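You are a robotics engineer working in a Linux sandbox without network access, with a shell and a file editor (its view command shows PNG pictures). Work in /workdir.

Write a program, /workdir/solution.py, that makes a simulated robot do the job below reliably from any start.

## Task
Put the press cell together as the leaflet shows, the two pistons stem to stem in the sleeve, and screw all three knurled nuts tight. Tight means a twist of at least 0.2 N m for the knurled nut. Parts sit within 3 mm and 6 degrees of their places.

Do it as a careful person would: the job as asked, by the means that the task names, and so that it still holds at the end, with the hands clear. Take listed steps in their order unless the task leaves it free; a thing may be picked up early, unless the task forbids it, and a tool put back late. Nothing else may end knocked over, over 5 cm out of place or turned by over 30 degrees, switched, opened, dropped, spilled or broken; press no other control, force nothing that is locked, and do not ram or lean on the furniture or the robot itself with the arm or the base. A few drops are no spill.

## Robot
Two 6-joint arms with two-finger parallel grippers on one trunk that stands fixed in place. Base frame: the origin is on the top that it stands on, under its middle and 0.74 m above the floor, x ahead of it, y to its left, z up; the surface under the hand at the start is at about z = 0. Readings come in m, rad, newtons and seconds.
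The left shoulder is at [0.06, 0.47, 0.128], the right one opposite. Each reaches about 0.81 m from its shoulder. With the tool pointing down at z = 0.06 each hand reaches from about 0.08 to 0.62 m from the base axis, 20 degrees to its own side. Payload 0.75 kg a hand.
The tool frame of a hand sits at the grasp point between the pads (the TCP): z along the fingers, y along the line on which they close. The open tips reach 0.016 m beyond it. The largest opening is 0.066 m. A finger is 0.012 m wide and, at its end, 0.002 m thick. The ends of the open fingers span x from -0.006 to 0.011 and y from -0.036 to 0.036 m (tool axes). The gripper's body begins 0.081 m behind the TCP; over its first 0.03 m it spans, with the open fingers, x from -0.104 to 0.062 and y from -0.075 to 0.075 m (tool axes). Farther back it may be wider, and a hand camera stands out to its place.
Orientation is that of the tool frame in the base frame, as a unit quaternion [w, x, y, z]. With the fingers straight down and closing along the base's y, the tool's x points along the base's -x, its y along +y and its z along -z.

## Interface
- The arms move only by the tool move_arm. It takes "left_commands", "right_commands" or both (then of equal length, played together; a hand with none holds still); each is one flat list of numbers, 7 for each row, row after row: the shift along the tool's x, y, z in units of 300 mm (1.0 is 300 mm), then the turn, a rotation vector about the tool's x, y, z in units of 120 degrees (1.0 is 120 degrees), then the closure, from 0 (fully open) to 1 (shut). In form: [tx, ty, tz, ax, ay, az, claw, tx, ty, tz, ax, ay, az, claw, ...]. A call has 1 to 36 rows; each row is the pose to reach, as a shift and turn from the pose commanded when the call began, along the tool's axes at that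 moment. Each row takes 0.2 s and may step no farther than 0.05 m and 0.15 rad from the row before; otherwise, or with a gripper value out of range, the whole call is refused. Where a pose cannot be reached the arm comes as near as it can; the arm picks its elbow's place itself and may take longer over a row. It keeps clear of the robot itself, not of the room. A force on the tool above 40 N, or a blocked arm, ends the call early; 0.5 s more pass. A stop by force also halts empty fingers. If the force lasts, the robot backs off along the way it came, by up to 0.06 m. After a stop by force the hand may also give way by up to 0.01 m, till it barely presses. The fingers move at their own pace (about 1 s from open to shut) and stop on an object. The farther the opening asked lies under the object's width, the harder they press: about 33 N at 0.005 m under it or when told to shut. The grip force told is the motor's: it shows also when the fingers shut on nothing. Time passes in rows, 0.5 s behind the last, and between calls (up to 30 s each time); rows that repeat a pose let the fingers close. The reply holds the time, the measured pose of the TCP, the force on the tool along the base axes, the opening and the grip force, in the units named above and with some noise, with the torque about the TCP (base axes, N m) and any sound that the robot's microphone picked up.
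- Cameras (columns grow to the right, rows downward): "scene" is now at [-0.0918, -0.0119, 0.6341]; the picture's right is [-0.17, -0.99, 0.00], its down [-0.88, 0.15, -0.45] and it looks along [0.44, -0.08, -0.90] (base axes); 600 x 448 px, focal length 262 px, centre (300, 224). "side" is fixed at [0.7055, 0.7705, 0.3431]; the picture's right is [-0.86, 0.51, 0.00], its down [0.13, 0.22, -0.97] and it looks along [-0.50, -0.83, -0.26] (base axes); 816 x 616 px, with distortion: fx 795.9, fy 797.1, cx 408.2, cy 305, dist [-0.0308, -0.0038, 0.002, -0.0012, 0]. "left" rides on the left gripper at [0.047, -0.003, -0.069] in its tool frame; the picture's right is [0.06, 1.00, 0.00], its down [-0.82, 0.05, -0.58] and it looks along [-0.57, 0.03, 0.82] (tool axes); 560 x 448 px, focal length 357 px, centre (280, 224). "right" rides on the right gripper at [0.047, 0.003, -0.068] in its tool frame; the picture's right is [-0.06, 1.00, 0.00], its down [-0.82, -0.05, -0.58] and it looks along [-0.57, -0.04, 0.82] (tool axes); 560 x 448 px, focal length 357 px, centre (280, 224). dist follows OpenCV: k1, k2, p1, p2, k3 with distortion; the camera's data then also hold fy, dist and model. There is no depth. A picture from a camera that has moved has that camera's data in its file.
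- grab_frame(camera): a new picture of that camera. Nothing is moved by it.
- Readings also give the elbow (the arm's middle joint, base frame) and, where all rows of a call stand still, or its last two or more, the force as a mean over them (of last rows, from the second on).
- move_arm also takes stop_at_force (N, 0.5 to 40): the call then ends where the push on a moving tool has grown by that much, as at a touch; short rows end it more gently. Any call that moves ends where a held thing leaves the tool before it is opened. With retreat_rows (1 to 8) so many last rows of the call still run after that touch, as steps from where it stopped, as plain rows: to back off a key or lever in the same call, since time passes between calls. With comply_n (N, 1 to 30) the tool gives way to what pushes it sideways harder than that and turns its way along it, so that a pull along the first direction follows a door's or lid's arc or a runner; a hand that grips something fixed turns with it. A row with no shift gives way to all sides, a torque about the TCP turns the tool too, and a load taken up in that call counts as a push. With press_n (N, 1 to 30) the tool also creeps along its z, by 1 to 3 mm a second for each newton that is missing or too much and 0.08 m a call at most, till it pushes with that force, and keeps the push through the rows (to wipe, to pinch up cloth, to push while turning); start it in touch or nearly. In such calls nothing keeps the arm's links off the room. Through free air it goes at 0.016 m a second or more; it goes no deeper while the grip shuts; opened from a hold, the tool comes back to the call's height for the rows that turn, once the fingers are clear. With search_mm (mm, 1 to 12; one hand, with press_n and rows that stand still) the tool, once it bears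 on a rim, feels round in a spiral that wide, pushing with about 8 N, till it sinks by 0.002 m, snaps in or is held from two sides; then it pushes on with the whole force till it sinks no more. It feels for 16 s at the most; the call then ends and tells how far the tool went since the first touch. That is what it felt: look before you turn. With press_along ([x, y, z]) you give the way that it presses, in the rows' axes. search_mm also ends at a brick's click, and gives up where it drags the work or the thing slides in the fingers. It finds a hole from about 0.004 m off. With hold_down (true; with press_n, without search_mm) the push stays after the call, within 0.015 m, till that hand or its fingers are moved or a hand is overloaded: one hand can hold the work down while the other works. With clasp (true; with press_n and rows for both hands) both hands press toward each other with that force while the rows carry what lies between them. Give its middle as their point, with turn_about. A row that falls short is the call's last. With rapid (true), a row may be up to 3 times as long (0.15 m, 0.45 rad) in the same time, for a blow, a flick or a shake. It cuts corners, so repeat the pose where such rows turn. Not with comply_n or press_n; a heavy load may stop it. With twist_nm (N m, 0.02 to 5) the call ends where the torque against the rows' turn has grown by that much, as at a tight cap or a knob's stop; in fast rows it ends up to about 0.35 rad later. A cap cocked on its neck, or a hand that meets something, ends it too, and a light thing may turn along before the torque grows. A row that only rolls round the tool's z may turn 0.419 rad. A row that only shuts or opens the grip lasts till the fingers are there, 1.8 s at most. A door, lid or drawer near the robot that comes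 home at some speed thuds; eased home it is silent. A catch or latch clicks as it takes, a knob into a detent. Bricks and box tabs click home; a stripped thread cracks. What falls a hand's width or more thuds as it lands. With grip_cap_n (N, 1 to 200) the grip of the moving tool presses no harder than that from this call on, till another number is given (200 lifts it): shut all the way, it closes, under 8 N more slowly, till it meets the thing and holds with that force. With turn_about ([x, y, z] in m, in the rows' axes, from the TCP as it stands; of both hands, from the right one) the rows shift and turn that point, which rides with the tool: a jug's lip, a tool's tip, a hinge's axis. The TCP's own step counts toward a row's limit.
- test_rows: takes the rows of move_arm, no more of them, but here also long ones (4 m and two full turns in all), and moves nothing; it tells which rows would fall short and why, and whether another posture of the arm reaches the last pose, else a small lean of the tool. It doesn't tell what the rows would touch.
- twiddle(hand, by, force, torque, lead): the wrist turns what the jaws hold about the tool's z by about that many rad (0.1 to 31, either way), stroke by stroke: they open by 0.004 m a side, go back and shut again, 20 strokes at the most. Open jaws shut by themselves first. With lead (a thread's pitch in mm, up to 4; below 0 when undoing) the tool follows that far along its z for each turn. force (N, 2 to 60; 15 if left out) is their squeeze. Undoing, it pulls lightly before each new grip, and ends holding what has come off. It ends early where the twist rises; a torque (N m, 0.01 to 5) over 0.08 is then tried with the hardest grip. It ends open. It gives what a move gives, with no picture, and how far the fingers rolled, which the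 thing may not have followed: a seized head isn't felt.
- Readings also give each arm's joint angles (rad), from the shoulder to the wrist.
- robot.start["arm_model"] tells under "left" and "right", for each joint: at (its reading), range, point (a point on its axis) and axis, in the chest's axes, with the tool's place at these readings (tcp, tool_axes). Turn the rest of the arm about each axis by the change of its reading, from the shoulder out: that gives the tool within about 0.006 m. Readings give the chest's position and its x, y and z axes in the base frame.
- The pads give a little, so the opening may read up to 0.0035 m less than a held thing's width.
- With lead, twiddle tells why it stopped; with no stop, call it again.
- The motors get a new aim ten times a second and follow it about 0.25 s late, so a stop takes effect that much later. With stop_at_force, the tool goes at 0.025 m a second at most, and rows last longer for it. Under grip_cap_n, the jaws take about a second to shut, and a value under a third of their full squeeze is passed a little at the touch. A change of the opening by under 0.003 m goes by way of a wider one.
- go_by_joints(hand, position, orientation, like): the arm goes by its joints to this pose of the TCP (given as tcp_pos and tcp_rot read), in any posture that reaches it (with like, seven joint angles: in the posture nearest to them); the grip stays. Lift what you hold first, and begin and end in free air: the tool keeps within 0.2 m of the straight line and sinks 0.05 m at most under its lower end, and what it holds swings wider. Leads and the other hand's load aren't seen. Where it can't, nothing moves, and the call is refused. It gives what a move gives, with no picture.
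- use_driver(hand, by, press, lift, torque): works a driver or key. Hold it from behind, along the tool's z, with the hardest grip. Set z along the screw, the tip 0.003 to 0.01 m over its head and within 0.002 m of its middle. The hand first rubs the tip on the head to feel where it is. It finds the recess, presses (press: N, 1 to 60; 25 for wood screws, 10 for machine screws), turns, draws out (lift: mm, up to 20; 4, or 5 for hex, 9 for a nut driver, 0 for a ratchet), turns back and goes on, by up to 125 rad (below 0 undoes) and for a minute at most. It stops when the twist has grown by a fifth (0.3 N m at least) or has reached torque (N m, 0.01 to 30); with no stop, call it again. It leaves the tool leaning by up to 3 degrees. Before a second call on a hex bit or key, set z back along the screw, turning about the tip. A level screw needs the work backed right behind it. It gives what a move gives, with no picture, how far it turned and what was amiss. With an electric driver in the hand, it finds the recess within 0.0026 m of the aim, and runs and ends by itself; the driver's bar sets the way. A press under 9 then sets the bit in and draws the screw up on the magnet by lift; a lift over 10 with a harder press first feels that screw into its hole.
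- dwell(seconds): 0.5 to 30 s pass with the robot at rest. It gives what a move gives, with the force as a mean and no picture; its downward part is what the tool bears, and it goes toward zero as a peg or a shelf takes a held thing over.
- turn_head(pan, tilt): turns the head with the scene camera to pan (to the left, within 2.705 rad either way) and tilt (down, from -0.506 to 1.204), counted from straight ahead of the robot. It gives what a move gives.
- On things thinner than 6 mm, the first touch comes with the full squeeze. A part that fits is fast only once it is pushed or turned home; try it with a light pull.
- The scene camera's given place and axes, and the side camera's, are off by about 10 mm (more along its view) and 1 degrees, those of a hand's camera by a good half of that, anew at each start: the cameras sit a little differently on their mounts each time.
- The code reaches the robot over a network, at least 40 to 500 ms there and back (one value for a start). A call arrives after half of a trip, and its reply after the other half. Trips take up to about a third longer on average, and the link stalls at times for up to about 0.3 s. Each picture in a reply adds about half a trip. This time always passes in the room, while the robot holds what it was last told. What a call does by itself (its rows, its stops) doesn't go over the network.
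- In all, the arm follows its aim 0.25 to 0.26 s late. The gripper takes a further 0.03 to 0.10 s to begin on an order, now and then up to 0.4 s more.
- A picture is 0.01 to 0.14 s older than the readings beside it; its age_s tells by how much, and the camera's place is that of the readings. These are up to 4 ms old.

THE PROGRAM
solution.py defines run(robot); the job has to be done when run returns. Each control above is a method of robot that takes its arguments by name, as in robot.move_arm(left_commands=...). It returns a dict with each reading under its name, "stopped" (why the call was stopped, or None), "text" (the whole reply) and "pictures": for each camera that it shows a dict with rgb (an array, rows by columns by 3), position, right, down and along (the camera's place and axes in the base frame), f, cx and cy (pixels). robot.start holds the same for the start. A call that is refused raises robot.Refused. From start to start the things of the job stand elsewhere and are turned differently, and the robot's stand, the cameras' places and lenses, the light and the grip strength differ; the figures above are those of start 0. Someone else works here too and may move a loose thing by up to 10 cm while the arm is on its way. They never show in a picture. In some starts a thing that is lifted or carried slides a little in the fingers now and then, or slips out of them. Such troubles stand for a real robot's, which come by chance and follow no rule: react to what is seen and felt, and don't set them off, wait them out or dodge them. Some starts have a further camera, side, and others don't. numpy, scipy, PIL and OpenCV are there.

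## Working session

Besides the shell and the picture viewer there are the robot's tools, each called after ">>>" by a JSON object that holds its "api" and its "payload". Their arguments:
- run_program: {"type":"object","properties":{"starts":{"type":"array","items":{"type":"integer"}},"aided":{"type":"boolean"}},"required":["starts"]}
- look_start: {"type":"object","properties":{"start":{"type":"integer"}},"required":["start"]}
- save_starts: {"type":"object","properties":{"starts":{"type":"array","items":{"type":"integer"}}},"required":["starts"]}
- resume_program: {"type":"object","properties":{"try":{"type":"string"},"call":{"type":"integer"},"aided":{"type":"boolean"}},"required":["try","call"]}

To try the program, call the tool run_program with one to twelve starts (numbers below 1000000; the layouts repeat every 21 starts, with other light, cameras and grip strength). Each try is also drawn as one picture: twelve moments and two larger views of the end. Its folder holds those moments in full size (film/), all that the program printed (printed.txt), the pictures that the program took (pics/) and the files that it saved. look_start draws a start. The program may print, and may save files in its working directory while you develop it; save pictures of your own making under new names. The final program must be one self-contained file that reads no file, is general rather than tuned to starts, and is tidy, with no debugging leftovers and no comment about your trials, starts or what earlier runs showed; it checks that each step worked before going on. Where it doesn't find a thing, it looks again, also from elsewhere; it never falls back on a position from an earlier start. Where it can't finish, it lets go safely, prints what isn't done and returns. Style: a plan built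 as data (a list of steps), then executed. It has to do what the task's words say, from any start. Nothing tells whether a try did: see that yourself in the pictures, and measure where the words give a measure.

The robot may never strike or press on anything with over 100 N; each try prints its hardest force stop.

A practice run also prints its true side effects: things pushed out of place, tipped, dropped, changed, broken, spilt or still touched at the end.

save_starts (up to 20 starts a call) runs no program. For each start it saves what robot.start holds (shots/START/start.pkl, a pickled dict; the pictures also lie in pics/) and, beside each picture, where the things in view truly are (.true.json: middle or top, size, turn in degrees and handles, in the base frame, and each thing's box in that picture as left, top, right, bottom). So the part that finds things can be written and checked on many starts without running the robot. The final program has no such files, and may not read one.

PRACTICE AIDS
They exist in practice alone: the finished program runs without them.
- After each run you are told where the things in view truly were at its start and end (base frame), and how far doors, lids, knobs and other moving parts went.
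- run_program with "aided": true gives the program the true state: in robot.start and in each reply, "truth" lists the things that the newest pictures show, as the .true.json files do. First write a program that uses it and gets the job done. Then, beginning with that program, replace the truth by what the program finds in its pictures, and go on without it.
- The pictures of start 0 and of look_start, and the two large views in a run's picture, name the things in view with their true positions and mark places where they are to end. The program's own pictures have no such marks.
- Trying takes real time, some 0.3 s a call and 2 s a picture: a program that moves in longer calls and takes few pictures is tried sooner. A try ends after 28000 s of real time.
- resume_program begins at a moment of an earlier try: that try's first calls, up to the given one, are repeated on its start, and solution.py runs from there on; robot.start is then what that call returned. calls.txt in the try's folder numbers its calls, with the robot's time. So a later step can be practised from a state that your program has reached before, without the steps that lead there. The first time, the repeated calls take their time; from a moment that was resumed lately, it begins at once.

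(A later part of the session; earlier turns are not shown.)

```bash
cd /workdir && cat src/45_finding.py src/50_calib.py
```

```text
# ---------------------------------------------------------------- finding things in pictures

SEEN = 0.45                                     # the least score of a fit that is believed
ON_TABLE = np.array([10 * MM, 10 * MM, 1.5 * MM, 0.006, 0.006, 0.3])    # how far off a thing may stand
SHOULDERS = np.array([Build(side).root[:3, 3] * [1, 1, 0] for side in SIDE])
LEAFLET_CORNERS = np.array([(x * LEAFLET_HALF_WIDTH, y, z) for x in (-1, 1) for y, z in (
    (0, 0), (LEAFLET_HEIGHT / np.tan(LEAFLET_SLOPE), LEAFLET_HEIGHT))])


def lattice(gap, height=0.0):
    """Level places round the robot, in rows and columns, and which of them an arm can reach."""
    x, y = np.meshgrid(np.arange(-0.2, 0.76, gap), np.arange(-0.8, 0.81, gap))
    places = np.dstack([x, y, np.full(x.shape, height)])
    return places, norm(places[:, :, None] - SHOULDERS, axis=-1).min(-1) < 0.72


def tints(tone, among):
    """How much brighter and warmer each pixel is than the grey table, and whether it is free of green."""
    red, green, blue = np.moveaxis(np.log(tone + 1.0), -1, 0)
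    plain = np.abs(green - (red + blue) / 2) < 0.045
    table = among & plain & (green > np.percentile(green[among], 70) - 0.25)
    return *(tint - np.median(tint[table] if table.any() else tint) for tint in (green, red - blue)), plain


def find_leaflet(picture):
    """The leaflet's pose: where its sheet covers the most of cream and the least of table and floor."""
    bright, warm, plain = tints(picture.tone, picture.covered == 0)
    cream = plain & (warm + 0.4 * bright > 0.075) & (warm > 0.02) & (warm < 0.2)
    cream = cv2.morphologyEx(cream.astype(np.uint8), cv2.MORPH_CLOSE, np.ones((5, 5)))
    evidence = np.where(cream, 1, np.where(plain & (bright < -0.2), 0, -1)).astype(np.float32)

    def stand(x, y, angle):
        return pose(turn(2, angle), [x, y, 0]) @ pose(p=-LEAFLET_CORNERS.mean(0) * [1, 1, 0])

    def covers(place):
        sheet = np.zeros_like(cream)
        corners = picture.pixels(apply(stand(*place), LEAFLET_CORNERS))
        cv2.fillConvexPoly(sheet, cv2.convexHull(np.clip(corners, -2000, 2000).round().astype(np.int32)), 1)
        return cv2.mean(evidence, sheet)[0] * cv2.countNonZero(sheet)

    densest = cv2.minMaxLoc(cv2.GaussianBlur(cream.astype(np.float32), (0, 0), 40, borderType=cv2.BORDER_CONSTANT))[3]
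    middle, rng = picture.ground(np.array(densest), LEAFLET_HEIGHT / 2), np.random.default_rng(0)
    places = [np.array([*middle[:2], angle]) for angle in np.arange(0, 360, 30) * DEG]
    for scale, keep in zip(0.7**np.arange(11), [12, 8, 6, 4, 3, 2, 2, 1, 1, 1, 1]):
        steps = rng.normal(0, [0.05, 0.05, 0.25], (50, 3)) * scale
        places = sorted((max([place, *(place + steps)], key=covers) for place in places), key=covers)[-keep:]
    return stand(*places[0]) if covers(places[0]) > 0.02 * picture.scale(middle)**2 else None


def find_bases(picture):
    """Fits of the base anywhere within reach, the best first."""
    places, near = lattice(0.16)
    starts = [start for place in places[near & (norm(places, axis=-1) > 0)]
              for start in picture.search(BASE, pose(turn(2, np.arange(0, 120, 10) * DEG), place), 0.085, count=1)]
    fits = [picture.fit(BASE, start, ON_TABLE * [1, 1, 6, 3, 3, 1]) for start in starts
            if drum_distance(start[:3, 3], np.array(FIXTURES)).min() > 0.03]
    return sorted(fits, key=merit, reverse=True)


def blobs(picture):
    """Places where something small stands out from the table, each with how much; the plainest first."""
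    places, near = lattice(2.5 * MM, 8 * MM)
    pixels = picture.pixels(places).astype(np.float32)
    shown = picture.shows(pixels.reshape(-1, 2)).reshape(near.shape)
    if not (shown & near).any():
        return []
    top = cv2.remap(np.clip(picture.tone * 0.95, 0, 255).astype(np.uint8), pixels, None, cv2.INTER_LINEAR)
    fill = cv2.blur(top * shown[..., None].astype(np.float32), (41, 41)) / (
        cv2.blur(shown.astype(np.float32), (41, 41))[..., None] + 1e-4)
    ground = cv2.medianBlur(np.where(shown[..., None], top, fill).astype(np.uint8), 41)
    bright, _, plain = tints(ground, shown & near)
    contrast = np.minimum(norm(top.astype(np.float32) - ground, axis=2), 40) * shown
    spot = cv2.GaussianBlur(contrast, (0, 0), 3.5)
    ring = cv2.circle(np.zeros((29, 29), np.uint8), (14, 14), 14, 1)
    salience = (spot - 0.5 * cv2.dilate(spot, ring)) * (shown & near & plain & (bright > -0.25))
    peaks = (spot >= cv2.dilate(spot, np.ones((17, 17)))) & (salience > 3)
    return sorted(zip(salience[peaks], places[peaks]), key=lambda blob: -blob[0])


def merit(fit):
    """How much of a picture a fit explains."""
    return (fit.score - 0.3) * fit.points


def attitudes(kind, spot, tilt):
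    """The poses, in all bearings that look different, of a part that rests at a spot with this tilt."""
    bearings = range(0, 120, 6) if kind == 'plate' else range(0, 360, 12) if tilt % 180 else [0]
    return np.array([resting(kind, spot, tilt, bearing * DEG) for bearing in bearings])


def identify(picture, spot):
    """The part that rests at about this spot, or None."""
    found = []
    for lying in (False, True):
        for kind in SHAPES:
            for tilt in (tilt for tilt in TILTS[kind] if bool(tilt % 180) == lying):
                starts = picture.search(SHAPES[kind], attitudes(kind, spot, tilt), max(0.018, SHAPES[kind].radius))
                found += [(picture.fit(SHAPES[kind], T, ON_TABLE, pose(p=T[:3, 3])), kind) for T in starts]
        fit, kind = max((pair for pair in found if pair[0].score > SEEN + 0.05), key=lambda pair: merit(pair[0]),
                        default=(Fit(None), None))
        if fit.score > 0.6:
            break
    identify.found = found  # dev
    return Part(kind, fit.pose) if merit(fit) > 8 else None


# ---------------------------------------------------------------- where a hand truly is

class Calibration:
    """An arm's true geometry, learnt from views of the base and of its own fingers.

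    The unknowns are the camera's seat on the hand (6), the joints' zeros (6) and the height and
    tilt of the arm's foot (3).
    """

    SPREAD = np.r_[np.array([5, 5, 10]) * MM, np.array([0.6] * 3 + [0.7, 0.5, 0.5, 2.5, 1.6, 1.5]) * DEG,
                   1 * MM, 0.4 * DEG, 0.4 * DEG]
    NOISE = np.r_[[0.3 * MM] * 3, [0.1 * DEG] * 3]

    def __init__(self, side, told_mount):
        self.side, self.told_mount = side, told_mount
        self.build, self.mount = Build(side), told_mount
        self.fingers = None                     # tool pose in the camera's frame, and its weight
        self.views = []                         # joint readings, base pose in the camera's frame, weight

    def whitener(self, fit, noise):
        scatter = np.linalg.inv(fit.weight + np.eye(6)) + np.diag(np.square(noise))
        return np.linalg.cholesky(np.linalg.inv(scatter)).T

    def see_fingers(self, frames):
        """Find the open fingers, which stay dark and in place while the rest of the view changes."""
        mean = np.mean([frame['rgb'] for frame in frames], 0)
        bright = cv2.threshold((16 * np.sqrt(mean.mean(2))).astype(np.uint8), 0, 255, cv2.THRESH_OTSU)[1]
        picture, shadow = (Picture({**frames[0], 'rgb': rgb}) for rgb in (mean, np.dstack([bright] * 3)))
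        tool = pose(turn(1, np.pi))
        picture.camera = shadow.camera = tool @ self.told_mount
        starts = [start for dz in range(-24, 25, 6)
                  for start in shadow.search(FINGER_EDGES, [shifted(tool, dz * MM * UP)], 18 * MM, count=1)]
        rough = max((shadow.fit(FINGER_EDGES, tool, self.SPREAD[:6], widths=(10, 7, 4, 2.5, 1.5), start=start)
                     for start in starts), key=SCORE)
        fit = picture.fit(FINGER_EDGES, tool, self.SPREAD[:6], start=rough.pose)
        if fit.score > 0.8:
            self.fingers = inv(picture.camera) @ fit.pose, self.whitener(fit, self.NOISE / 2)
        return fit.score

    def see_base(self, q, picture, fit):
        self.views.append((q, inv(picture.camera) @ fit.pose, self.whitener(fit, self.NOISE)))

    def solve(self, base):
        """Fit the unknowns to all views; the base's pose and each view's miss in standard deviations."""
        q, seen, whiten = (np.array(column) for column in zip(*self.views))

        def unpack(x):
            x = x * np.r_[self.SPREAD, 0.05, 0.05, 1.0]
            return (Build(self.side, Build(self.side).root @ from_six(np.r_[0, 0, x[12:15], 0]), x[6:12]),
                    shifted(self.told_mount, x[:3]) @ pose(rotmat(x[3:6])),
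                    shifted(base, [*x[15:17], 0]) @ pose(turn(2, x[17])))

        def misses(x):
            build, mount, at = unpack(x)
            rows = [(whiten @ to_six(inv(build.tool(q) @ mount @ seen) @ at)[..., None]).ravel(), x]
            if self.fingers:
                rows.append(self.fingers[1] @ to_six(inv(mount @ self.fingers[0])))
            return np.concatenate(rows)

        result = least_squares(misses, np.zeros(18), loss='soft_l1', f_scale=2.0, ftol=1e-5)
        self.build, self.mount, base = unpack(result.x)
        return base, norm(result.fun[:6 * len(q)].reshape(-1, 6), axis=1)
```

```bash
cd /workdir && cat src/60_arm.py src/65_grips.py src/70_bench.py
```

```text
# ---------------------------------------------------------------- moving an arm

SAG = np.array([0, 3.1, 1.5, 9.5, 7.5, 10]) * 1e-3          # rad that a joint gives to 1 N m
STICK = np.array([3.8, 9, 8.5, 3.8, 3.8, 3.8]) * 1e-3       # rad by which friction holds a joint back
STICK_UNDER_LOAD = np.array([0, 1.45, 0, 0, 0, 0]) * 1e-3   # and more of it for each N m
PARKED = np.array([0.2, -0.6, 1.7, 0, 1.7, 0])


class Arm:
    """One arm, moved by joint postures and by true tool poses."""

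    def __init__(self, robot, side):
        self.robot, self.side, self.told = robot, side, Build(side)
        self.read(robot.start)
        frame = robot.grab_frame(camera=side)['pictures'][side]
        self.calibration = Calibration(side, inv(self.told.tool(self.q)) @ Picture(frame).camera)
        self.aim = None                         # the posture last commanded
        self.opening = OPEN                     # the opening last commanded
        self.part = self.grip = None            # what is in the fingers, and how it was taken
        self.hold = None                        # its pose in the tool frame

    @property
    def build(self):
        return self.calibration.build

    @property
    def tool(self):
        return self.build.tool(self.q)

    def balls(self, width):
        """Balls (x, y, z, radius) in the tool frame that contain the hand and what it holds."""
        balls = [HAND_BALLS, both_fingers(FINGER_BALLS, width)]
        if self.part:
            cloud = apply(self.hold, self.part.shape.cloud[::6])
            balls.append(np.c_[cloud, np.full(len(cloud), 5 * MM)])
        return np.vstack(balls)

    def read(self, reply):
        w, x, y, z = reply[f'{self.side}_tcp_rot']
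        T = pose(Rotation.from_quat([x, y, z, w]).as_matrix(), reply[f'{self.side}_tcp_pos'])
        self.q = self.told.joints_near(T, np.delete(reply[f'{self.side}_joint angles'], 2))
        self.width = reply[f'{self.side}_grip_width']
        return reply

    def order(self, q, step=0.0):
        """The posture to command so that the joints, coming by this step, end at q."""
        load = self.told.weight_torques(q)
        return q - SAG * load + (STICK + STICK_UNDER_LOAD * np.abs(load)) * np.clip(step / 0.001, -1, 1)

    def relax(self):
        """Command the very posture the arm is in, which also makes the command known again."""
        aim = self.order(self.q)
        T = self.told.tool(aim)
        x, y, z, w = Rotation.from_matrix(T[:3, :3]).as_quat()
        self.read(self.robot.go_by_joints(hand=self.side, position=T[:3, 3].tolist(), orientation=[w, x, y, z],
                                          like=np.insert(aim, 2, 0).tolist()))
        self.aim = aim

    def play(self, postures, openings=None, **options):
        """Send postures as rows; the reply of the last call."""
        if self.aim is None:
            self.relax()
        postures = np.array(postures)
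        openings = np.broadcast_to(self.opening if openings is None else openings, len(postures))
        for first in range(0, len(postures), 36):
            some = slice(first, first + 36)
            moves = to_six(inv(self.told.tool(self.aim)) @ self.told.tool(postures[some]))
            rows = np.c_[moves[:, :3] / 0.3, moves[:, 3:] / (120 * DEG), np.clip(1 - openings[some] / OPEN, 0, 1)]
            reply = self.read(self.robot.move_arm(**{f'{self.side}_commands': rows.ravel().tolist()}, **options))
            self.aim, self.opening = postures[some][-1], openings[some][-1]
            if reply['stopped']:
                self.aim = None
                if not options:
                    raise Trouble(f"the {self.side} arm was stopped: {reply['stopped']}")
                break
            if np.abs(self.q - self.aim).max() > 0.25:
                self.aim = None
                raise Trouble(f'the {self.side} arm did not get to the posture asked for')
        return reply

    def follow(self, way, opening=None):
        """Go briskly through joint postures."""
        postures = []
        for a, b in zip(way, way[1:]):
            T = self.told.tool(np.linspace(a, b, 21))
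            pace = norm(to_six(inv(T[:-1]) @ T[1:]).reshape(-1, 2, 3), axis=2).max(0) * 20
            rows = int(max(pace[0] / 0.04, pace[1] / 0.13, np.abs(b - a).max() / 0.2)) + 1
            postures += list(np.linspace(a, b, rows + 1)[1:])
        orders = self.order(np.array([way[0]] + postures))
        self.play([*orders, *[self.order(way[-1], way[-1] - way[-2])] * 2, orders[-1]], opening)

    def glide(self, *goals, stride=12 * MM, swivel=0.09, **options):
        """Take the tool along straight lines through true poses, by stride (m) and swivel (rad) a row."""
        postures, T = [self.q], self.tool
        for goal in goals:
            move = to_six(inv(T) @ goal)
            rows = int(max(norm(move[:3]) / stride, norm(move[3:]) / swivel)) + 1
            for k in range(rows):
                postures.append(self.build.joints_near(T @ from_six(move * (k + 1) / rows), postures[-1]))
            T = goal
        steps = np.diff(postures, axis=0)
        if joint_room(np.array(postures[1:])).min() < 0 or np.abs(steps).max() > 0.5:
            raise Trouble(f'the {self.side} arm cannot follow a straight line here')
        orders = self.order(np.array(postures[1:]), steps * 2)
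        return self.play([*orders, orders[-1], orders[-1], self.order(postures[-1])], **options)

    def settle(self, goal, about=TIP, within=(0.4 * MM, 1.0 * MM), tries=3):
        """Nudge the fewest joints that bring a point of the tool to where it is at the goal pose."""
        weight = 1 / np.array([within[0], within[0], within[1], 0.01, 0.01, 0.015])
        for _ in range(tries):
            points, axes, T = self.build.chain(self.q)
            miss = np.r_[point(goal, about) - point(T, about), rotvec(goal[:3, :3] @ T[:3, :3].T)] * weight
            if norm(miss) < 1.5:
                break
            effect = np.c_[np.cross(axes, point(T, about) - points), axes].T * weight[:, None]
            options = []
            for used in itertools.product((0, 1), repeat=6):
                J = effect * used
                step = np.linalg.solve(J.T @ J + 100 * np.eye(6), J.T @ miss)
                scatter = J * np.array([1, 2.5, 1.5, 1.5, 1.5, 1.5]) * 1e-3
                options.append((norm(J @ step - miss)**2 + (scatter**2).sum(), step))
            step = min(options, key=lambda option: option[0])[1]
            if not step.any():
                break
            self.play([self.order(self.q + step, step)] * 3 + [self.order(self.q + step)])
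        return point(self.tool, about) - point(goal, about)

    def ease(self):
        """Stop pushing against what the hand touches."""
        self.play([self.order(self.q)] * 2)

    def fingers(self, opening):
        self.play([self.order(self.q) if self.aim is None else self.aim], opening)

    def look(self):
        """A picture of the hand's camera with its true pose, the fingers left out."""
        self.frame = self.robot.grab_frame(camera=self.side)['pictures'][self.side]
        return self.picture(self.frame, self.q)

    def picture(self, frame, q):
        picture, T = Picture(frame), self.build.tool(q)
        picture.camera = T @ self.calibration.mount
        for finger in np.split(both_fingers(FINGER, self.width), 2):
            picture.cover(apply(T, finger))
        return picture


# ---------------------------------------------------------------- ways to hold the parts

Grip = namedtuple('Grip', 'hold width cost')    # hold: the part's pose in the tool frame
Reach = namedtuple('Reach', 'cost tool q')      # a tool pose, and the arm's posture there

# Where the fingers can take a round part, in mm: the height of the end they come over, whether that
# is its upper end, how far they reach past it and the width there.
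ZONES = {
    'cup': [(12, True, 7.5, 40), (0, False, 8, 40)],
    'piston': [(36, True, 15, 12), (14, True, 11, 30), (0, False, 11, 30)],
    'sleeve': [(40, True, 15, 24)],
    'jacket': [(30, True, 15, 38)],
    'nut': [(18, True, 12, 25), (6, False, 10, 25)],
}
LEANS = (0, 10, 20, 30, 40, 50, 55, 60, 65, -15, -25, -30, -35, -40)    # degrees; above 0 the camera is beneath


def leaning(lean, reach, tip=TIP):
    """The tool pose whose finger ends reach that far under the origin, pointing down and along x."""
    slant = np.sin(lean)
    at = [slant * max(5 * MM, reach / 2), 0, 5 * MM * abs(slant) - reach]
    return pose(turn(1, np.pi - lean), at) @ pose(p=-tip)


def grips_for(kind):
    if kind == 'plate':
        return [Grip(inv(pose(turn(2, way * np.pi / 2), [0, 31 * MM, 12 * MM]) @ leaning(lean * DEG, 9 * MM)),
                     22 * MM, abs(lean) / 20) for lean in (0, 20, -20, 40) for way in (1, -1)]
    tip = TIP * UP if kind == 'nut' else TIP    # a nut goes on the wrist's own axis
    return [Grip(inv(pose(turn(1, 0 if upper else np.pi), z * MM * UP) @ leaning(lean * DEG, reach * MM, tip)),
                 width * MM, abs(lean) / 40) for z, upper, reach, width in ZONES[kind] for lean in LEANS]


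GRIPS = {kind: grips_for(kind) for kind in SHAPES}
STAND_OFF = pose(p=[0, 0, -55 * MM])            # from a grasp back to where the hand looks first
GATE = 0.14                                     # a part this high is clear of the posts
SPARE = 16 * MM                                 # how much wider than a part the fingers open


def tightness(gap):
    return np.where(gap > 3 * MM, 20 * MM / np.maximum(gap, MM), np.inf)


def best_reach(room, kind, at, grip, in_cell=False, near=None):
    """The best way for an arm to have a part at this pose in this grip, or None."""
    T = at @ symmetries(kind) @ inv(grip.hold)
    T = T[(T[:, 2, 2] < -0.35) & (np.abs(T[:, 2, 1]) < 0.09)]
    if not len(T):
        return None
    if in_cell:
        path = np.array([shifted(T, up * UP) for up in np.linspace(0, GATE - lowest(kind, at), 9)])
    else:
        path = np.array([T, T @ pose(p=STAND_OFF[:3, 3] / 2), T @ STAND_OFF, shifted(T, 45 * MM * UP)])
    q = np.concatenate([room.build.joints(path, branch) for branch in (1, -1)], 1)
    path = np.concatenate([path, path], 1)
    fine = (comfortable(q, 0.06) & (np.abs(q - q[0]).max(-1) < 1.0)).all(0)
    q, path = q[:, fine], path[:, fine]
    if not fine.any():
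        return None
    links = room.link_gap(q).min(0)
    costs = (0.3 * np.abs(q[0, :, 3]) + 0.1 * np.abs(q[0, :, 5]) + 0.25 / np.abs(q[..., 4]).min(0)
             + 0.3 / (q[..., 2].min(0) - 0.2) + np.maximum(0.03 - links, 0) / 0.01)
    if near is not None:
        costs += np.minimum(3 * np.abs(q[0] - near).max(1), 2)
    width = grip.width + (SPARE / 2 if in_cell else SPARE)
    bounds = costs + tightness(room.hand_gap(path[0], width)) + np.where(links > 8 * MM, 0, np.inf)
    best = Reach(np.inf, None, None)
    for k in np.argsort(bounds):
        if bounds[k] >= best.cost:
            break
        cost = costs[k] + tightness(room.hand_gap(path[:, k], width).min())
        best = min(best, Reach(cost, path[0, k], q[0, k]), key=lambda reach: reach.cost)
    return best if best.tool is not None else None


# ---------------------------------------------------------------- what is known of the bench

BASE_STAYS = np.array([2.5 * MM, 2.5 * MM, 0.5 * MM, 0.002, 0.002, 0.04])


class Bench:
    """The arms, the base, the parts and the leaflet, as last seen."""

    def __init__(self, robot):
        self.robot = robot
        self.arms = [Arm(robot, side) for side in SIDE]
        self.base = self.leaflet = None
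        self.table = None                       # outline (mm) of the area that is known to be table
        self.parts = []

    def in_cell(self, place):
        return norm(place[:2] - self.base[:2, 3]) < BASE.radius

    def lose(self, part):
        self.parts.remove(part)
        for arm in self.arms:
            if arm.part is part:
                arm.part = None

    def move_base(self, to):
        for part in self.parts:
            if part.seated:
                part.pose = to @ inv(self.base) @ part.pose
        self.base = to

    def room(self, arm, without=None, margin=0.0, alone=False):
        """The obstacles for an arm. With a margin, the base counts as one solid drum; alone, the other arm
        counts as parked."""
        drums = [drum for part in self.parts if part not in (without, arm.part)
                 for drum in drums_round(part.shape, part.pose)]
        if self.base is not None:
            drums += [(*self.base[:2, 3], BASE.radius + margin, 0, BASE.height + margin)] if margin \
                else drums_round(BASE, self.base)
        other = self.arms[arm is self.arms[0]]
        return Room(arm.build, drums, self.leaflet, other.build.chain(PARKED if alone else other.q))

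    def travel(self, arm, goal, opening=None, margin=2 * MM):
        """Bring an arm to a posture through free air."""
        way = self.room(arm, margin=margin).way(arm.q, goal, arm.balls(max(arm.width, opening or 0)))
        if way is None:
            raise Trouble(f'no free way for the {arm.side} arm')
        arm.follow(way, opening)

    def park(self, *arms):
        for arm in arms:
            if np.abs(arm.q - PARKED).max() > 0.1:
                self.travel(arm, PARKED)

    def clear_the_view(self):
        """Raise the hands over whatever stands on the table and park them, the outer one first."""
        for arm in sorted(self.arms, key=lambda arm: -abs(arm.tool[1, 3])):
            arm.follow([arm.q, arm.q - (0, 0.25, 0, 0, 0, 0), PARKED], OPEN)

    def take_turn(self, arm):
        self.park(*(other for other in self.arms if other is not arm))

    def solids(self, but=None):
        """The things that may hide one another."""
        return [(part.shape, part.pose) for part in self.parts if part is not but] + [(BASE, self.base)]

    def cell(self):
        """The base with what is seated on it."""
        return Group([(BASE, pose())] + [(part.shape, inv(self.base) @ part.pose)
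                                         for part in self.parts if part.seated])

    def free_spots(self, kind):
        """A few roomy places on the table, for the left arm, the right arm and both."""
        grid = np.stack(np.meshgrid(np.arange(0.1, 0.5, 0.02), np.arange(-0.5, 0.51, 0.02), [0.01]), -1).reshape(-1, 3)
        inside = np.array([cv2.pointPolygonTest(self.table, spot[:2] / MM, True) * MM for spot in grid])
        drums = np.array(FIXTURES + [(*self.base[:2, 3], BASE.radius + 0.04, 0, BASE.height)]
                         + [drum for part in self.parts for drum in drums_round(part.shape, part.pose)])
        clear = np.min([drum_distance(grid[:, None], drums).min(1), inside + 0.03,
                        leaflet_distance(grid, self.leaflet) - 0.03], 0)
        wishes = np.array([(0.25, 0, 0), (0.3, 0.17, 0), (0.3, -0.17, 0), (0.42, 0.33, 0), (0.42, -0.33, 0)])
        best = np.unique((np.minimum(clear, 0.09) - 0.25 * norm(grid - wishes[:, None], axis=2)).argmax(1))
        return grid[best[clear[best] > SHAPES[kind].radius + 0.02]]

    def viewpoints(self, arm, target, slants, distances, margin=0.02):
        """Clear postures in which a hand's camera looks down at a place, within these slants and distances."""
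        rng, room = np.random.default_rng(1), self.room(arm, margin=margin)
        angles = rng.uniform([0, np.pi - slants[1], 0], [2 * np.pi, np.pi - slants[0], 2 * np.pi], (1500, 3))
        for stretch in (1.0, 1.25, 1.6):
            cameras = (pose(Rotation.from_euler('ZYZ', angles).as_matrix(), target)
                       @ pose(turn(0, -0.17), -rng.uniform(distances[0], distances[1] * stretch, (1500, 1)) * UP))
            q = np.vstack([arm.build.joints(cameras @ inv(arm.calibration.mount), branch) for branch in (1, -1)])
            q = q[comfortable(q) & (np.abs(q[:, 3]) < 1.8) & (np.abs(q[:, 5]) < 2.2)]
            q = q[np.minimum(room.link_gap(q), room.ball_gap(arm.build.tool(q), arm.balls(OPEN), 0.04)) > 0.025]
            if len(q) > 60:
                break
        return q

    def go_and_see(self, arm, target, near=None, slants=(25 * DEG, 45 * DEG)):
        """Bring a hand's camera to a free view of a place, in a posture near the given one."""
        q = self.viewpoints(arm, target, slants, (0.15, 0.19))
        if not len(q):
            raise Trouble(f'the {arm.side} camera cannot be brought to see the place')
        eyes = (arm.build.tool(q) @ arm.calibration.mount)[:, None, :3, 3]
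        line = pose(p=target + (eyes - target) * np.linspace(0.25, 1, 25)[:, None])
        blocked = self.room(arm).ball_gap(line, np.array([[0, 0, 0, 0.015]])).min(1) < 0
        self.travel(arm, q[np.argmin(norm(q - (arm.q if near is None else near), axis=1) + 5 * blocked)], OPEN)

    def base_views(self, arm, count):
        """Postures, as unlike as possible, from which a hand's camera sees the base."""
        q = self.viewpoints(arm, point(self.base, 0.06 * UP), (0, 1.15), (0.17, 0.26))
        chosen = [arm.q]
        for _ in range(min(count, len(q))):
            chosen.append(q[np.argmax(norm((q[:, None] - chosen) * [3, 1, 1, 1, 1, 0.7], axis=2).min(1))])
        return min(itertools.permutations(chosen[1:]),
                   key=lambda tour: np.abs(np.diff([arm.q, *tour], axis=0)).max(1).sum())

    def calibrate(self, arm):
        """Learn an arm's true geometry; where that arm sees the base."""
        calibration, base, shots = arm.calibration, self.base, []

        def measure(frame, q, reach):
            picture = arm.picture(frame, q)
            turns = [0] if calibration.views else np.arange(-60, 60, 5) * DEG
            fit = max((picture.fit(BASE, start, [0.02] * 3 + [0.05] * 3,
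                                   widths=(7, 5, 3, 2, 1.2, 0.8, 0.7)[0 if reach > 0.01 else 2:])
                       for start in picture.search(BASE, base @ pose(turn(2, turns)), reach, count=6)),
                      key=SCORE, default=Fit(base))
            log('base view %.2f' % fit.score, six(inv(base) @ fit.pose))  # dev
            if fit.score > 0.55:
                calibration.see_base(q, picture, fit)
            return fit.score > 0.55

        for goal in self.base_views(arm, 7):
            self.travel(arm, goal, OPEN, margin=0.02)
            arm.look()
            shots.append((arm.frame, arm.q))
            if measure(*shots[-1], reach=0.06):
                base = calibration.solve(base)[0]
        calibration.see_fingers([frame for frame, _ in shots])
        if len(calibration.views) >= 3:
            base, rough = calibration.solve(base)[0], len(calibration.views)
            for shot in shots:
                measure(*shot, reach=0.008)
            del calibration.views[:rough]
        while len(calibration.views) >= 4:
            base, misses = calibration.solve(base)
            if misses.max() < 5:
                return base
            del calibration.views[np.argmax(misses)]
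        raise Trouble(f'the {arm.side} camera does not show the base clearly')

    def calibrate_arms(self):
        """Calibrate both arms and bring them into one frame, midway between their own."""
        seen = []
        for arm in sorted(self.arms, key=lambda arm: norm(arm.build.root[:3, 3] - self.base[:3, 3])):
            self.take_turn(arm)
            self.base = self.calibrate(arm)
            seen.append((arm, self.base))
        self.base = seen[0][1] @ from_six(to_six(inv(seen[0][1]) @ seen[1][1]) / 2)
        for arm, base in seen:
            arm.build.root = self.base @ inv(base) @ arm.build.root
```

```bash
cd /workdir && cat src/75_routes.py src/80_handling.py src/85_screw.py src/90_plan.py; cat dev/tail.py mk.sh dt.sh
```

```text
# ---------------------------------------------------------------- from the table to the seat

Leg = namedtuple('Leg', 'part arm grip rest')   # rest: where it is put down, or None for its seat
REGRASP_COST = 25


def first_leg(bench, kind, seat):
    """The first move on the best route of a part to its seat, by way of the table where it has to be
    turned over or passed to the other arm."""
    parts = [part for part in bench.parts if part.kind == kind and not part.seated]
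    parts = [part for part in parts if bench.in_cell(part.middle)] or parts
    holds = list(itertools.product(bench.arms, GRIPS[kind]))

    def costs(at, part=None):
        rooms = {arm: bench.room(arm, without=part, alone=True) for arm in bench.arms}
        reaches = [best_reach(rooms[arm], kind, at, grip, bench.in_cell(at[:3, 3])) for arm, grip in holds]
        return [reach.cost + grip.cost / 2 if reach else np.inf for reach, (_, grip) in zip(reaches, holds)]

    starts, rests = np.array([costs(part.pose, part) for part in parts]), [None]
    stops, onward = np.array([costs(bench.base @ seat)]), np.zeros(1)
    if np.isinf(starts + stops).all():
        for spot in bench.free_spots(kind):
            bearings = [heading(sign * (spot - arm.build.root[:3, 3])) for arm in bench.arms for sign in (1, -1)]
            rests += [resting(kind, spot, tilt, bearing) for tilt in TILTS[kind][:3]
                      for bearing in (bearings if tilt == 90 or kind == 'plate' else [0])]
        stops = np.vstack([stops, *(costs(rest) for rest in rests[1:])])
        between = (stops[:, None] + stops).min(2) + REGRASP_COST
        onward = np.r_[0, between[1:, 0]]
        for _ in range(3):
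            onward = np.minimum(onward, (between + onward).min(1))
    totals = starts[:, None] + stops + onward[:, None]
    if np.isinf(totals).all():
        raise Trouble(f'no arm can bring a {kind} to its seat')
    part, stop, hold = np.unravel_index(totals.argmin(), totals.shape)
    log('leg', kind, parts[part].middle * 1e3, holds[hold][0].side, 'grip', hold % len(GRIPS[kind]) // len(LEANS), LEANS[hold % len(GRIPS[kind]) % len(LEANS)], 'cost %.1f %.1f %.1f' % (starts[part, hold], stops[stop, hold], onward[stop]), rests[stop] if rests[stop] is None else (rests[stop][:3, 3] * 1e3, rests[stop][:3, 2]))  # dev
    return Leg(parts[part], *holds[hold], rests[stop])


# ---------------------------------------------------------------- handling the parts

STAYS = np.array([1.2 * MM, 1.2 * MM, 0.8 * MM, 0.005, 0.005, 0.02])    # how far off a thing just seen may be
HELD_FAST = np.array([0.6 * MM, 0.4 * MM, 0.6 * MM, 0.01, 0.012, 0.01])
HELD_LOOSELY = np.array([4 * MM, 0.5 * MM, 4 * MM, 0.02, 0.12, 0.02])
PADS = pose(p=TIP - 6 * MM * UP)


def sight(bench, arm, part, near=False):
    """Measure where a part stands, from close by or from a viewpoint."""
    picture = arm.look()
    picture.solids = bench.solids(but=part)
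    if near or bench.in_cell(part.middle):
        fit = picture.track(part.shape, part.pose, STAYS)
    else:
        upright = abs(part.pose[2, 2]) > 0.9 and part.kind != 'plate'
        turns = pose(turn(2, np.array([0] if upright else range(-20, 21, 4)) * DEG), part.middle)
        fit = picture.locate(part.shape, turns @ shifted(part.pose, -part.middle), 20 * MM, ON_TABLE)
    log('sight', part.kind, '%.2f' % fit.score, fit.points, (fit.pose[:3, 3] - part.pose[:3, 3]) * 1e3, Part(part.kind, fit.pose).middle * 1e3, true_of(part.kind, part.middle))  # dev
    if fit.score > SEEN:
        part.pose = fit.pose
    elif not near or fit.points > 100:
        bench.lose(part)
        raise Trouble(f'the {part.kind} is not where it was seen last')


def check_grip(bench, arm):
    if arm.width < 5 * MM:
        kind = arm.part.kind
        bench.lose(arm.part)
        raise Trouble(f'the {kind} is not in the fingers')


def check_hold(bench, arm):
    """See how the part sits in the fingers; the picture."""
    check_grip(bench, arm)
    picture, part = arm.look(), arm.part
    picture.solids = bench.solids(but=part)
    pads, expected = arm.tool @ PADS, arm.tool @ arm.hold
    fit = picture.track(part.shape, expected, HELD_FAST, pads)
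    swung = pads @ pose(turn(1, np.arange(-15, 16, 3) * DEG)) @ inv(pads) @ expected
    slid = picture.best_fit(part.shape, expected, HELD_LOOSELY, pads,
                            picture.search(part.shape, swung, 10 * MM, pads[:3, [0, 2]].T, count=6))
    log('hold', part.kind, '%.2f' % fit.score, fit.points, six(inv(pads) @ fit.pose @ inv(expected) @ pads), 'loose %.2f' % slid.score, six(inv(pads) @ slid.pose @ inv(expected) @ pads), 'w %.1f' % (arm.width * 1e3))  # dev
    if slid.score > fit.score + 0.07:
        fit = slid
    if fit.score > SEEN:
        arm.hold = inv(arm.tool) @ fit.pose
    part.pose = arm.tool @ arm.hold
    log('    at', part.middle * 1e3, 'tilt %.1f' % (np.arccos(part.pose[2, 2]) / DEG), true_of(part.kind, part.middle))  # dev
    return picture


def check_base(bench, picture):
    """Measure the base once more, so that it and the hand are known in the same picture."""
    picture.solids = [(part.shape, part.pose) for part in bench.parts if not part.seated]
    fit = picture.track(bench.cell(), bench.base, BASE_STAYS)
    log('    base %.2f' % fit.score, fit.points, six(pose(p=-bench.base[:3, 3]) @ fit.pose @ inv(bench.base) @ pose(p=bench.base[:3, 3])), fit.pose[:3, 3] * 1e3, true_of('press cell base', bench.base[:3, 3]))  # dev
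    if fit.score > SEEN:
        bench.move_base(fit.pose)


def pick(bench, arm, part, grip):
    """Take a part from the table, or from where it sits amiss in the cell, and lift it."""
    in_cell = bench.in_cell(part.middle)
    opening = min(OPEN, grip.width + (SPARE / 2 if in_cell else SPARE))

    def grasp(near=None):
        reach = best_reach(bench.room(arm, without=part), part.kind, part.pose, grip, in_cell, near)
        if reach is None:
            raise Trouble(f'the {part.kind} cannot be gripped as planned')
        return reach

    def before(tool):
        return shifted(tool, (GATE - lowest(part.kind, part.pose)) * UP) if in_cell else tool @ STAND_OFF

    bench.take_turn(arm)
    reach = grasp()
    if not in_cell:
        bench.go_and_see(arm, part.middle, reach.q)
        sight(bench, arm, part)
        reach = grasp(reach.q)
    bench.travel(arm, arm.build.joints_near(before(reach.tool), reach.q), opening)
    was = part.middle
    if not in_cell:
        sight(bench, arm, part, near=True)
    tool = shifted(reach.tool, part.middle - was)
    arm.glide(before(tool), tool)
    miss = arm.settle(tool, within=(0.6 * MM, 0.6 * MM))
    log('at grasp', miss * 1e3)  # dev
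    sight(bench, arm, part, near=True)
    held = inv(arm.tool) @ part.pose
    arm.fingers(0.0)
    if abs(arm.width - grip.width + 1.5 * MM) > 3.5 * MM:
        arm.fingers(opening)
        arm.glide(before(tool))
        raise Trouble(f'the fingers did not close on the {part.kind} as expected')
    arm.part, arm.hold, arm.grip = part, centred(part.kind, held, grip), grip
    arm.glide(shifted(arm.tool, (before(tool)[2, 3] - tool[2, 3] if in_cell else 45 * MM) * UP), stride=20 * MM)
    check_hold(bench, arm)


def centred(kind, held, grip):
    """The pose in the tool frame that a part takes when the fingers close on it."""
    ideal = grip.hold @ inv(symmetries(kind))
    move = to_six(inv(PADS) @ held @ inv(ideal) @ PADS)
    if kind == 'plate':
        move = move[np.argmin(norm(move[:, 3:], axis=1))]
        return PADS @ from_six(move * [1, 0, 1, 0, 1, 0]) @ inv(PADS) @ grip.hold
    axis = held[:3, 2] * [1, 0, 1]
    return pose(swing(held[:3, 2], axis / norm(axis)) @ held[:3, :3], held[:3, 3] * [1, 0, 1])


def bring(bench, arm, at, height, in_cell=False):
    """Carry the part to that height over a pose; the pose, turned as the hand will have it."""
    reach = best_reach(bench.room(arm), arm.part.kind, at, arm.grip._replace(hold=arm.hold), in_cell, arm.q)
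    if reach is None:
        raise Trouble(f'the {arm.part.kind} cannot be placed as it sits in the fingers')
    bench.travel(arm, arm.build.joints_near(shifted(reach.tool, height * UP), reach.q))
    return reach.tool @ arm.hold


def let_go(arm, spare):
    part, arm.part = arm.part, None
    part.pose = arm.tool @ arm.hold
    arm.ease()
    arm.fingers(min(OPEN, arm.grip.width + spare))


def put_down(bench, arm, rest):
    part, rest = arm.part, bring(bench, arm, rest, 45 * MM)
    check_hold(bench, arm)
    arm.glide(shifted(rest, 3 * MM * UP) @ inv(arm.hold))
    arm.settle(shifted(rest, -0.5 * MM * UP) @ inv(arm.hold), within=(3 * MM, 0.5 * MM), tries=2)
    log('put at', six(inv(rest) @ arm.tool @ arm.hold))  # dev
    let_go(arm, SPARE)
    part.pose = shifted(rest, (part.pose[:3, 3] - rest[:3, 3]) * [1, 1, 0])
    arm.look(); log('left at', part.middle * 1e3, true_of(part.kind, part.middle))  # dev
    arm.glide(arm.tool @ STAND_OFF, stride=15 * MM)
    arm.look(); log('left at', part.middle * 1e3, true_of(part.kind, part.middle))  # dev


class Seating:
    """A held part on its way down into its seat."""

    def __init__(self, bench, arm, step):
        self.bench, self.arm, self.entry, self.part = bench, arm, step.entry, arm.part
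        self.gate = GATE - lowest(step.kind, step.seat)
        self.seat = inv(bench.base) @ bring(bench, arm, bench.base @ step.seat, self.gate, in_cell=True)
        self.nose = point(inv(self.seat), [*self.seat[:2, 3], lowest(step.kind, self.seat)])
        self.measure()

    def measure(self):
        check_base(self.bench, check_hold(self.bench, self.arm))

    def above(self, height, spin=0.0):
        """The tool pose that has the part at this height over its seat, turned clockwise by spin."""
        return shifted(self.bench.base @ self.seat @ pose(turn(2, -spin)), height * UP) @ inv(self.arm.hold)

    def approach(self):
        self.arm.glide(self.above(self.gate), self.above(self.entry + 4 * MM))

    @property
    def offset(self):
        return point(self.arm.tool @ self.arm.hold, self.nose) - point(self.bench.base @ self.seat, self.nose)

    def line_up(self):
        self.measure()
        self.arm.settle(self.above(self.entry + 2 * MM), point(self.arm.hold, self.nose), tries=4)
        log('settled', self.offset * 1e3)  # dev

    def lower(self, height, stride=3 * MM):
        reply = self.arm.glide(self.above(height), stride=stride)
        log('pushed', '%.0f' % (height * 1e3), self.offset * 1e3, reply[f'{self.arm.side}_wrist_force'])  # dev
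        return self.offset[2]

    def leave(self):
        self.arm.glide(shifted(self.arm.tool, self.gate * UP), stride=20 * MM)


def insert(bench, arm, step):
    """Lower the held part into its seat, and let go once it has entered."""
    seating = Seating(bench, arm, step)
    seating.approach()
    for _ in range(3):
        seating.line_up()
        if seating.lower(step.entry - 8 * MM, 2 * MM) < max(step.entry - 4 * MM, step.entry / 2):
            break
        arm.glide(seating.above(step.entry + 4 * MM))
    else:
        raise Trouble(f'the {step.kind} does not enter its seat')
    if step.entry > 8 * MM:
        seating.lower(-2 * MM)
    let_go(arm, SPARE / 2)
    seating.leave()


def check_seated(bench, arm, part, step):
    """Look from the side whether a part sits in its seat."""
    seat = bench.base @ step.seat
    bench.go_and_see(arm, Part(part.kind, seat).middle, slants=(50 * DEG, 68 * DEG))
    picture = arm.look()
    check_base(bench, picture)
    seat = bench.base @ step.seat
    picture.solids = bench.solids(but=part)
    middle = pose(p=Part(part.kind, seat).middle)
    home = picture.track(part.shape, seat, np.array([0.4 * MM] * 3 + [0.008] * 3), middle)
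    free = picture.track(part.shape, seat, np.array([3 * MM] * 3 + [0.1, 0.1, 0.01]), middle)
    log('seated? %.2f' % home.score, home.points, 'free %.2f' % free.score, six(inv(middle) @ free.pose @ inv(seat) @ middle), true_of(part.kind, part.middle), true_of('press cell base', part.middle))  # dev
    part.pose, part.seated = seat, True


# ---------------------------------------------------------------- screwing a nut on

LEAD = 1.25 * MM / (2 * np.pi)                  # how far a nut sinks for each rad
THREAD = 7.8 * MM                               # how far over its seat a nut takes the thread
SNUG = 0.12                                     # N m by which the twist grows when a nut meets the plate
TIGHT = 0.2                                     # N m
WRIST_FRICTION = 0.035                          # N m that the wrist's reading shows on top of the twist


class Screwing(Seating):
    """A nut that is turned down its stud, stroke by stroke."""

    height = THREAD

    def reckon(self):
        """Count turns from where the hand is now."""
        turned = inv(self.bench.base @ self.seat) @ self.arm.tool @ self.arm.hold
        self.seat = self.seat @ pose(turn(2, heading(turned[:3, 0])))

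    def span(self, sign):
        """How far the hand can turn on (sign 1) or back (-1) about the stud."""
        room, spins, q = self.bench.room(self.arm), sign * np.arange(0, 6, 0.1), [self.arm.q]
        T = self.above(self.offset[2], spins)
        for tool in T:
            q.append(self.arm.build.joints_near(tool, q[-1]))
        q = np.array(q[1:])
        free = (comfortable(q, 0.04) & (np.abs(q[:, 5]) < 2.9) & (room.link_gap(q) > 6 * MM)
                & (room.hand_gap(self.above(0.0, spins), self.arm.grip.width + SPARE / 2) > 2 * MM))
        return spins[np.argmin([*free[3:], False]) + 2] if free[3] else 0.0

    def spin(self, angle, start, end, swivel, **options):
        """Turn about the stud, going from one height to another."""
        shares = np.linspace(0, 1, int(abs(angle) / swivel) + 2)[1:]
        goals = [self.above(start + (end - start) * share, angle * share) for share in shares]
        reply = self.arm.glide(*goals, stride=0.1, swivel=0.44, rapid=True, **options)
        self.reckon()
        return reply

    def stroke(self, angle, swivel):
        """Turn the nut on with a light push; whether it came up against something."""
        height = self.offset[2] - 2 * MM
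        stopped = self.spin(angle, height, height - LEAD * angle, swivel, twist_nm=SNUG)['stopped']
        self.height = max(0.0, self.height - LEAD * angle)
        log('stroke %.1f' % angle, 'h %.1f' % (self.height * 1e3), self.offset * 1e3, 'w %.1f' % (self.arm.width * 1e3))  # dev
        return bool(stopped)

    def start(self):
        """Set the nut on its stud and turn it; whether it then withstands a light pull."""
        self.arm.glide(self.above(self.entry + 8 * MM))
        self.spin(self.span(-1), self.entry + 8 * MM, self.entry + 5 * MM, 0.35)
        self.line_up()
        self.lower(self.entry - 6 * MM, 2 * MM)
        self.height = THREAD
        self.stroke(self.span(1), 0.2)
        before = self.offset[2]
        self.arm.glide(shifted(self.arm.tool, 4.5 * MM * UP), stride=1.6 * MM)
        log('pull %.1f' % ((self.offset[2] - before) * 1e3), self.offset * 1e3)  # dev
        return self.offset[2] < before + 2.7 * MM

    def regrip(self, most=2 * np.pi):
        """Open, turn back, and close on the middle of the nut."""
        arm = self.arm
        arm.ease()
        arm.fingers(arm.grip.width + 10 * MM)
        arm.hold = arm.grip.hold
        self.reckon()
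        self.spin(max(-most, self.span(-1)), self.height, self.height, 0.35)
        self.part.pose = shifted(self.bench.base @ self.seat, self.height * UP)
        check_base(self.bench, arm.look())
        arm.settle(self.above(self.height), point(arm.hold, self.nose), (0.6 * MM, 1.5 * MM), tries=2)
        arm.fingers(0.0)
        log('regrip', self.offset * 1e3, 'w %.1f' % (arm.width * 1e3), true_of('nut', self.part.middle))  # dev
        check_grip(self.bench, arm)

    def pull_up(self):
        """Turn on in small steps, no farther than the fingers may slip; the twist felt after each."""
        for spin in np.arange(0.1, min(0.6, self.span(1)) + 0.05, 0.1):
            q = self.arm.build.joints_near(self.above(self.height - 2 * MM, spin), self.arm.q)
            moment = self.arm.play([self.arm.order(q)])[f'{self.arm.side}_moment']
            yield -self.arm.tool[:3, 2] @ moment - WRIST_FRICTION

    def tighten(self):
        """Pull the nut up until two readings show more than the twist asked for; the twist reached."""
        twists = [0.0, 0.0]
        for _ in range(4):
            self.regrip(most=0.8)
            for twist in self.pull_up():
                twists = sorted(twists + [twist])[-2:]
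                log('twist %.2f' % twist)  # dev
                if np.mean(twists) > 1.15 * TIGHT:
                    return np.mean(twists)
        return np.mean(twists)


def screw(bench, arm, step):
    """Start the held nut on its stud, run it down and pull it tight."""
    nut = Screwing(bench, arm, step)
    if not any(nut.start() for _ in range(5)):
        raise Trouble('the nut does not take the thread')
    for _ in range(60):
        nut.regrip()
        angle = nut.span(1)
        if nut.stroke(angle, 0.35 if nut.height - LEAD * angle > 0.5 * MM else 0.14):
            break
    twist = nut.tighten()
    let_go(arm, SPARE / 2)
    nut.leave()
    log('TIGHT %.2f' % twist)  # dev


# ---------------------------------------------------------------- the plan

# seat: the part's pose on the base; entry: how far above that it meets its counterpart
Step = namedtuple('Step', 'name kind seat entry action')


def at_height(z, xy=(0, 0)):
    return pose(p=np.array([*xy, z]) * MM)


PLAN = [
    Step('lower cup, open side up, in the ring', 'cup', at_height(14), 3 * MM, insert),
    Step('lower piston, stem up, in the cup', 'piston', at_height(22), 4 * MM, insert),
    Step('sleeve over the stem', 'sleeve', at_height(36), 22 * MM, insert),
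    Step('jacket over the sleeve', 'jacket', at_height(36), 40 * MM, insert),
    Step('upper piston, stem down, in the sleeve', 'piston', at_height(58) @ upside_down('piston'), 18 * MM, insert),
    Step('upper cup, open side down, on the piston', 'cup', at_height(90) @ upside_down('cup'), 4 * MM, insert),
    Step('top plate over the three posts', 'plate', at_height(102.3), 22 * MM, insert),
] + [Step(f'nut {k + 1} screwed tight', 'nut', at_height(114.3, post), 10 * MM, screw)
     for k, post in enumerate(POSTS)]


# ======================= dev harness
import json, pickle, time, traceback, os
np.set_printoptions(suppress=True, linewidth=200, precision=1)
KIND = {'insulating cup': 'cup', 'cell piston': 'piston', 'pellet sleeve': 'sleeve', 'steel jacket': 'jacket', 'three-armed top plate': 'plate', 'knurled nut': 'nut'}
class Proxy:
    def __init__(s, robot):
        s.r = robot; s.start = robot.start; s.Refused = robot.Refused; s.n = 0; s.f = open('log.jsonl', 'w'); s.truth = robot.start.get('truth'); s.last = robot.start; s.bench = None; s.states = {}
    def __getattr__(s, name):
        def call(**kw):
            if s.bench is not None: s.states[s.n] = dump(s.bench)
            r = getattr(s.r, name)(**kw); s.n += 1
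            if 'left_tcp_pos' in r: s.last = r
            if r.get('truth'): s.truth = r['truth']
            d = {k: v for k, v in r.items() if k not in ('pictures', 'arm_model') and (k != 'text' or name == 'twiddle' or len(kw) > 1 or r.get('stopped'))}
            d.update(n=s.n, call=name, kw={k: (len(v) // 7 if k.endswith('commands') else v) for k, v in kw.items()}, by=[f.name for f in traceback.extract_stack()[-7:-1]])
            s.f.write(json.dumps(d) + '\n'); s.f.flush()
            if r.get('stopped'): log(name, 'STOPPED', r['stopped'])
            return r
        return call
def dump(b):
    return dict(base=b.base, leaflet=b.leaflet, parts=[{k: v for k, v in vars(p).items() if k != 'shape'} for p in b.parts], extra={k: v for k, v in vars(b).items() if isinstance(v, (np.ndarray, float, int))},
                arms=[dict(told=a.calibration.told_mount, mount=a.calibration.mount, root=a.build.root, zeros=a.build.zeros, aim=a.aim, q=a.q, width=a.width, opening=a.opening, hold=a.hold, grip=a.grip and tuple(a.grip), part=b.parts.index(a.part) if a.part else None) for a in b.arms])
def restore(b, s):
    vars(b).update(s['extra']); b.base, b.leaflet, b.parts = rigid(s['base']), s['leaflet'], []
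    for d in s['parts']: b.parts.append(Part(d['kind'], d['pose'])); vars(b.parts[-1]).update(d, pose=rigid(d['pose']))
    for a, d in zip(b.arms, s['arms']):
        c = a.calibration; c.told_mount, c.mount, c.build = d['told'], d['mount'], Build(a.side, d['root'], d['zeros'])
        a.grip = d.get('grip') and Grip(*d['grip'])
        a.aim, a.opening, a.hold, a.part, a.q, a.width = d['aim'], d['opening'], None if d['hold'] is None else rigid(d['hold']), None if d['part'] is None else b.parts[d['part']], d['q'], d['width']
def from_truth(b, th):
    b.leaflet = pose(turn(2, 89 * DEG), [-.17, -.043, 0]) @ pose(p=[0, -.0965, 0])
    for t in th:
        T = pose(turn(2, t.get('yaw', 0) * DEG), [*t['centre'][:2], 0])
        if t['name'] == 'press cell base': b.base = T
        elif t['name'] == 'leaflet': b.leaflet = T @ pose(p=[0, -.0965, 0])
        elif t['name'] in KIND:
            k = KIND[t['name']]
            if k == 'plate': T = T @ pose(p=[0, -.0102, 0])
            b.parts.append(Part(k, T @ upside_down(k) if t['tilt'] > 90 else T))
def hull(b): b.table = cv2.convexHull((np.array([p.middle[:2] for p in b.parts] + [b.base[:2, 3], (0, .47), (0, -.47), (.16, .47), (.16, -.47)]) / MM).astype(np.float32))
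def log(*a):
    with open('dev.txt', 'a') as f: print('[%d %.0fs]' % (PX.n, PX.last['time_s']), *a, file=f)
def true_of(kind, near):
    c = [t for t in PX.truth or [] if KIND.get(t['name'], t['name']) == kind]
    if not c: return None
    t = min(c, key=lambda t: norm(np.array(t['centre']) - near)); return np.array(t['centre']) * 1e3, t['tilt'], t.get('yaw')
def six(T): return to_six(T) * np.r_[[1e3] * 3, [1 / DEG] * 3]
def harness(robot, body, resume=None):
    global PX
    PX = Proxy(robot); b = PX.bench = Bench(PX)
    if resume: restore(b, pickle.load(open(f'/workdir/runs/{resume[0]}/states.pkl', 'rb'))[resume[1]]); PX.n += resume[1]
    try: body(b)
    except Exception: log(traceback.format_exc()); print(traceback.format_exc()[-600:])
    PX.states[PX.n] = dump(b); pickle.dump(PX.states, open('states.pkl', 'wb'))
#!/bin/bash
cd /workdir; cat src/[0-9]*.py dev/tail.py "$@" > solution.py; python3 -m py_compile solution.py
#!/bin/bash
# dt.sh run [grep pattern]
sed -E 's/array\(//g; s/\]\),/]/g; s/ +/ /g; s/\[ /[/g; s/ \]/]/g; s/\. / /g; s/\.\]/]/g' /workdir/runs/$1*/dev.txt | grep -E "${2:-.}" | cut -c1-${W:-200}
```

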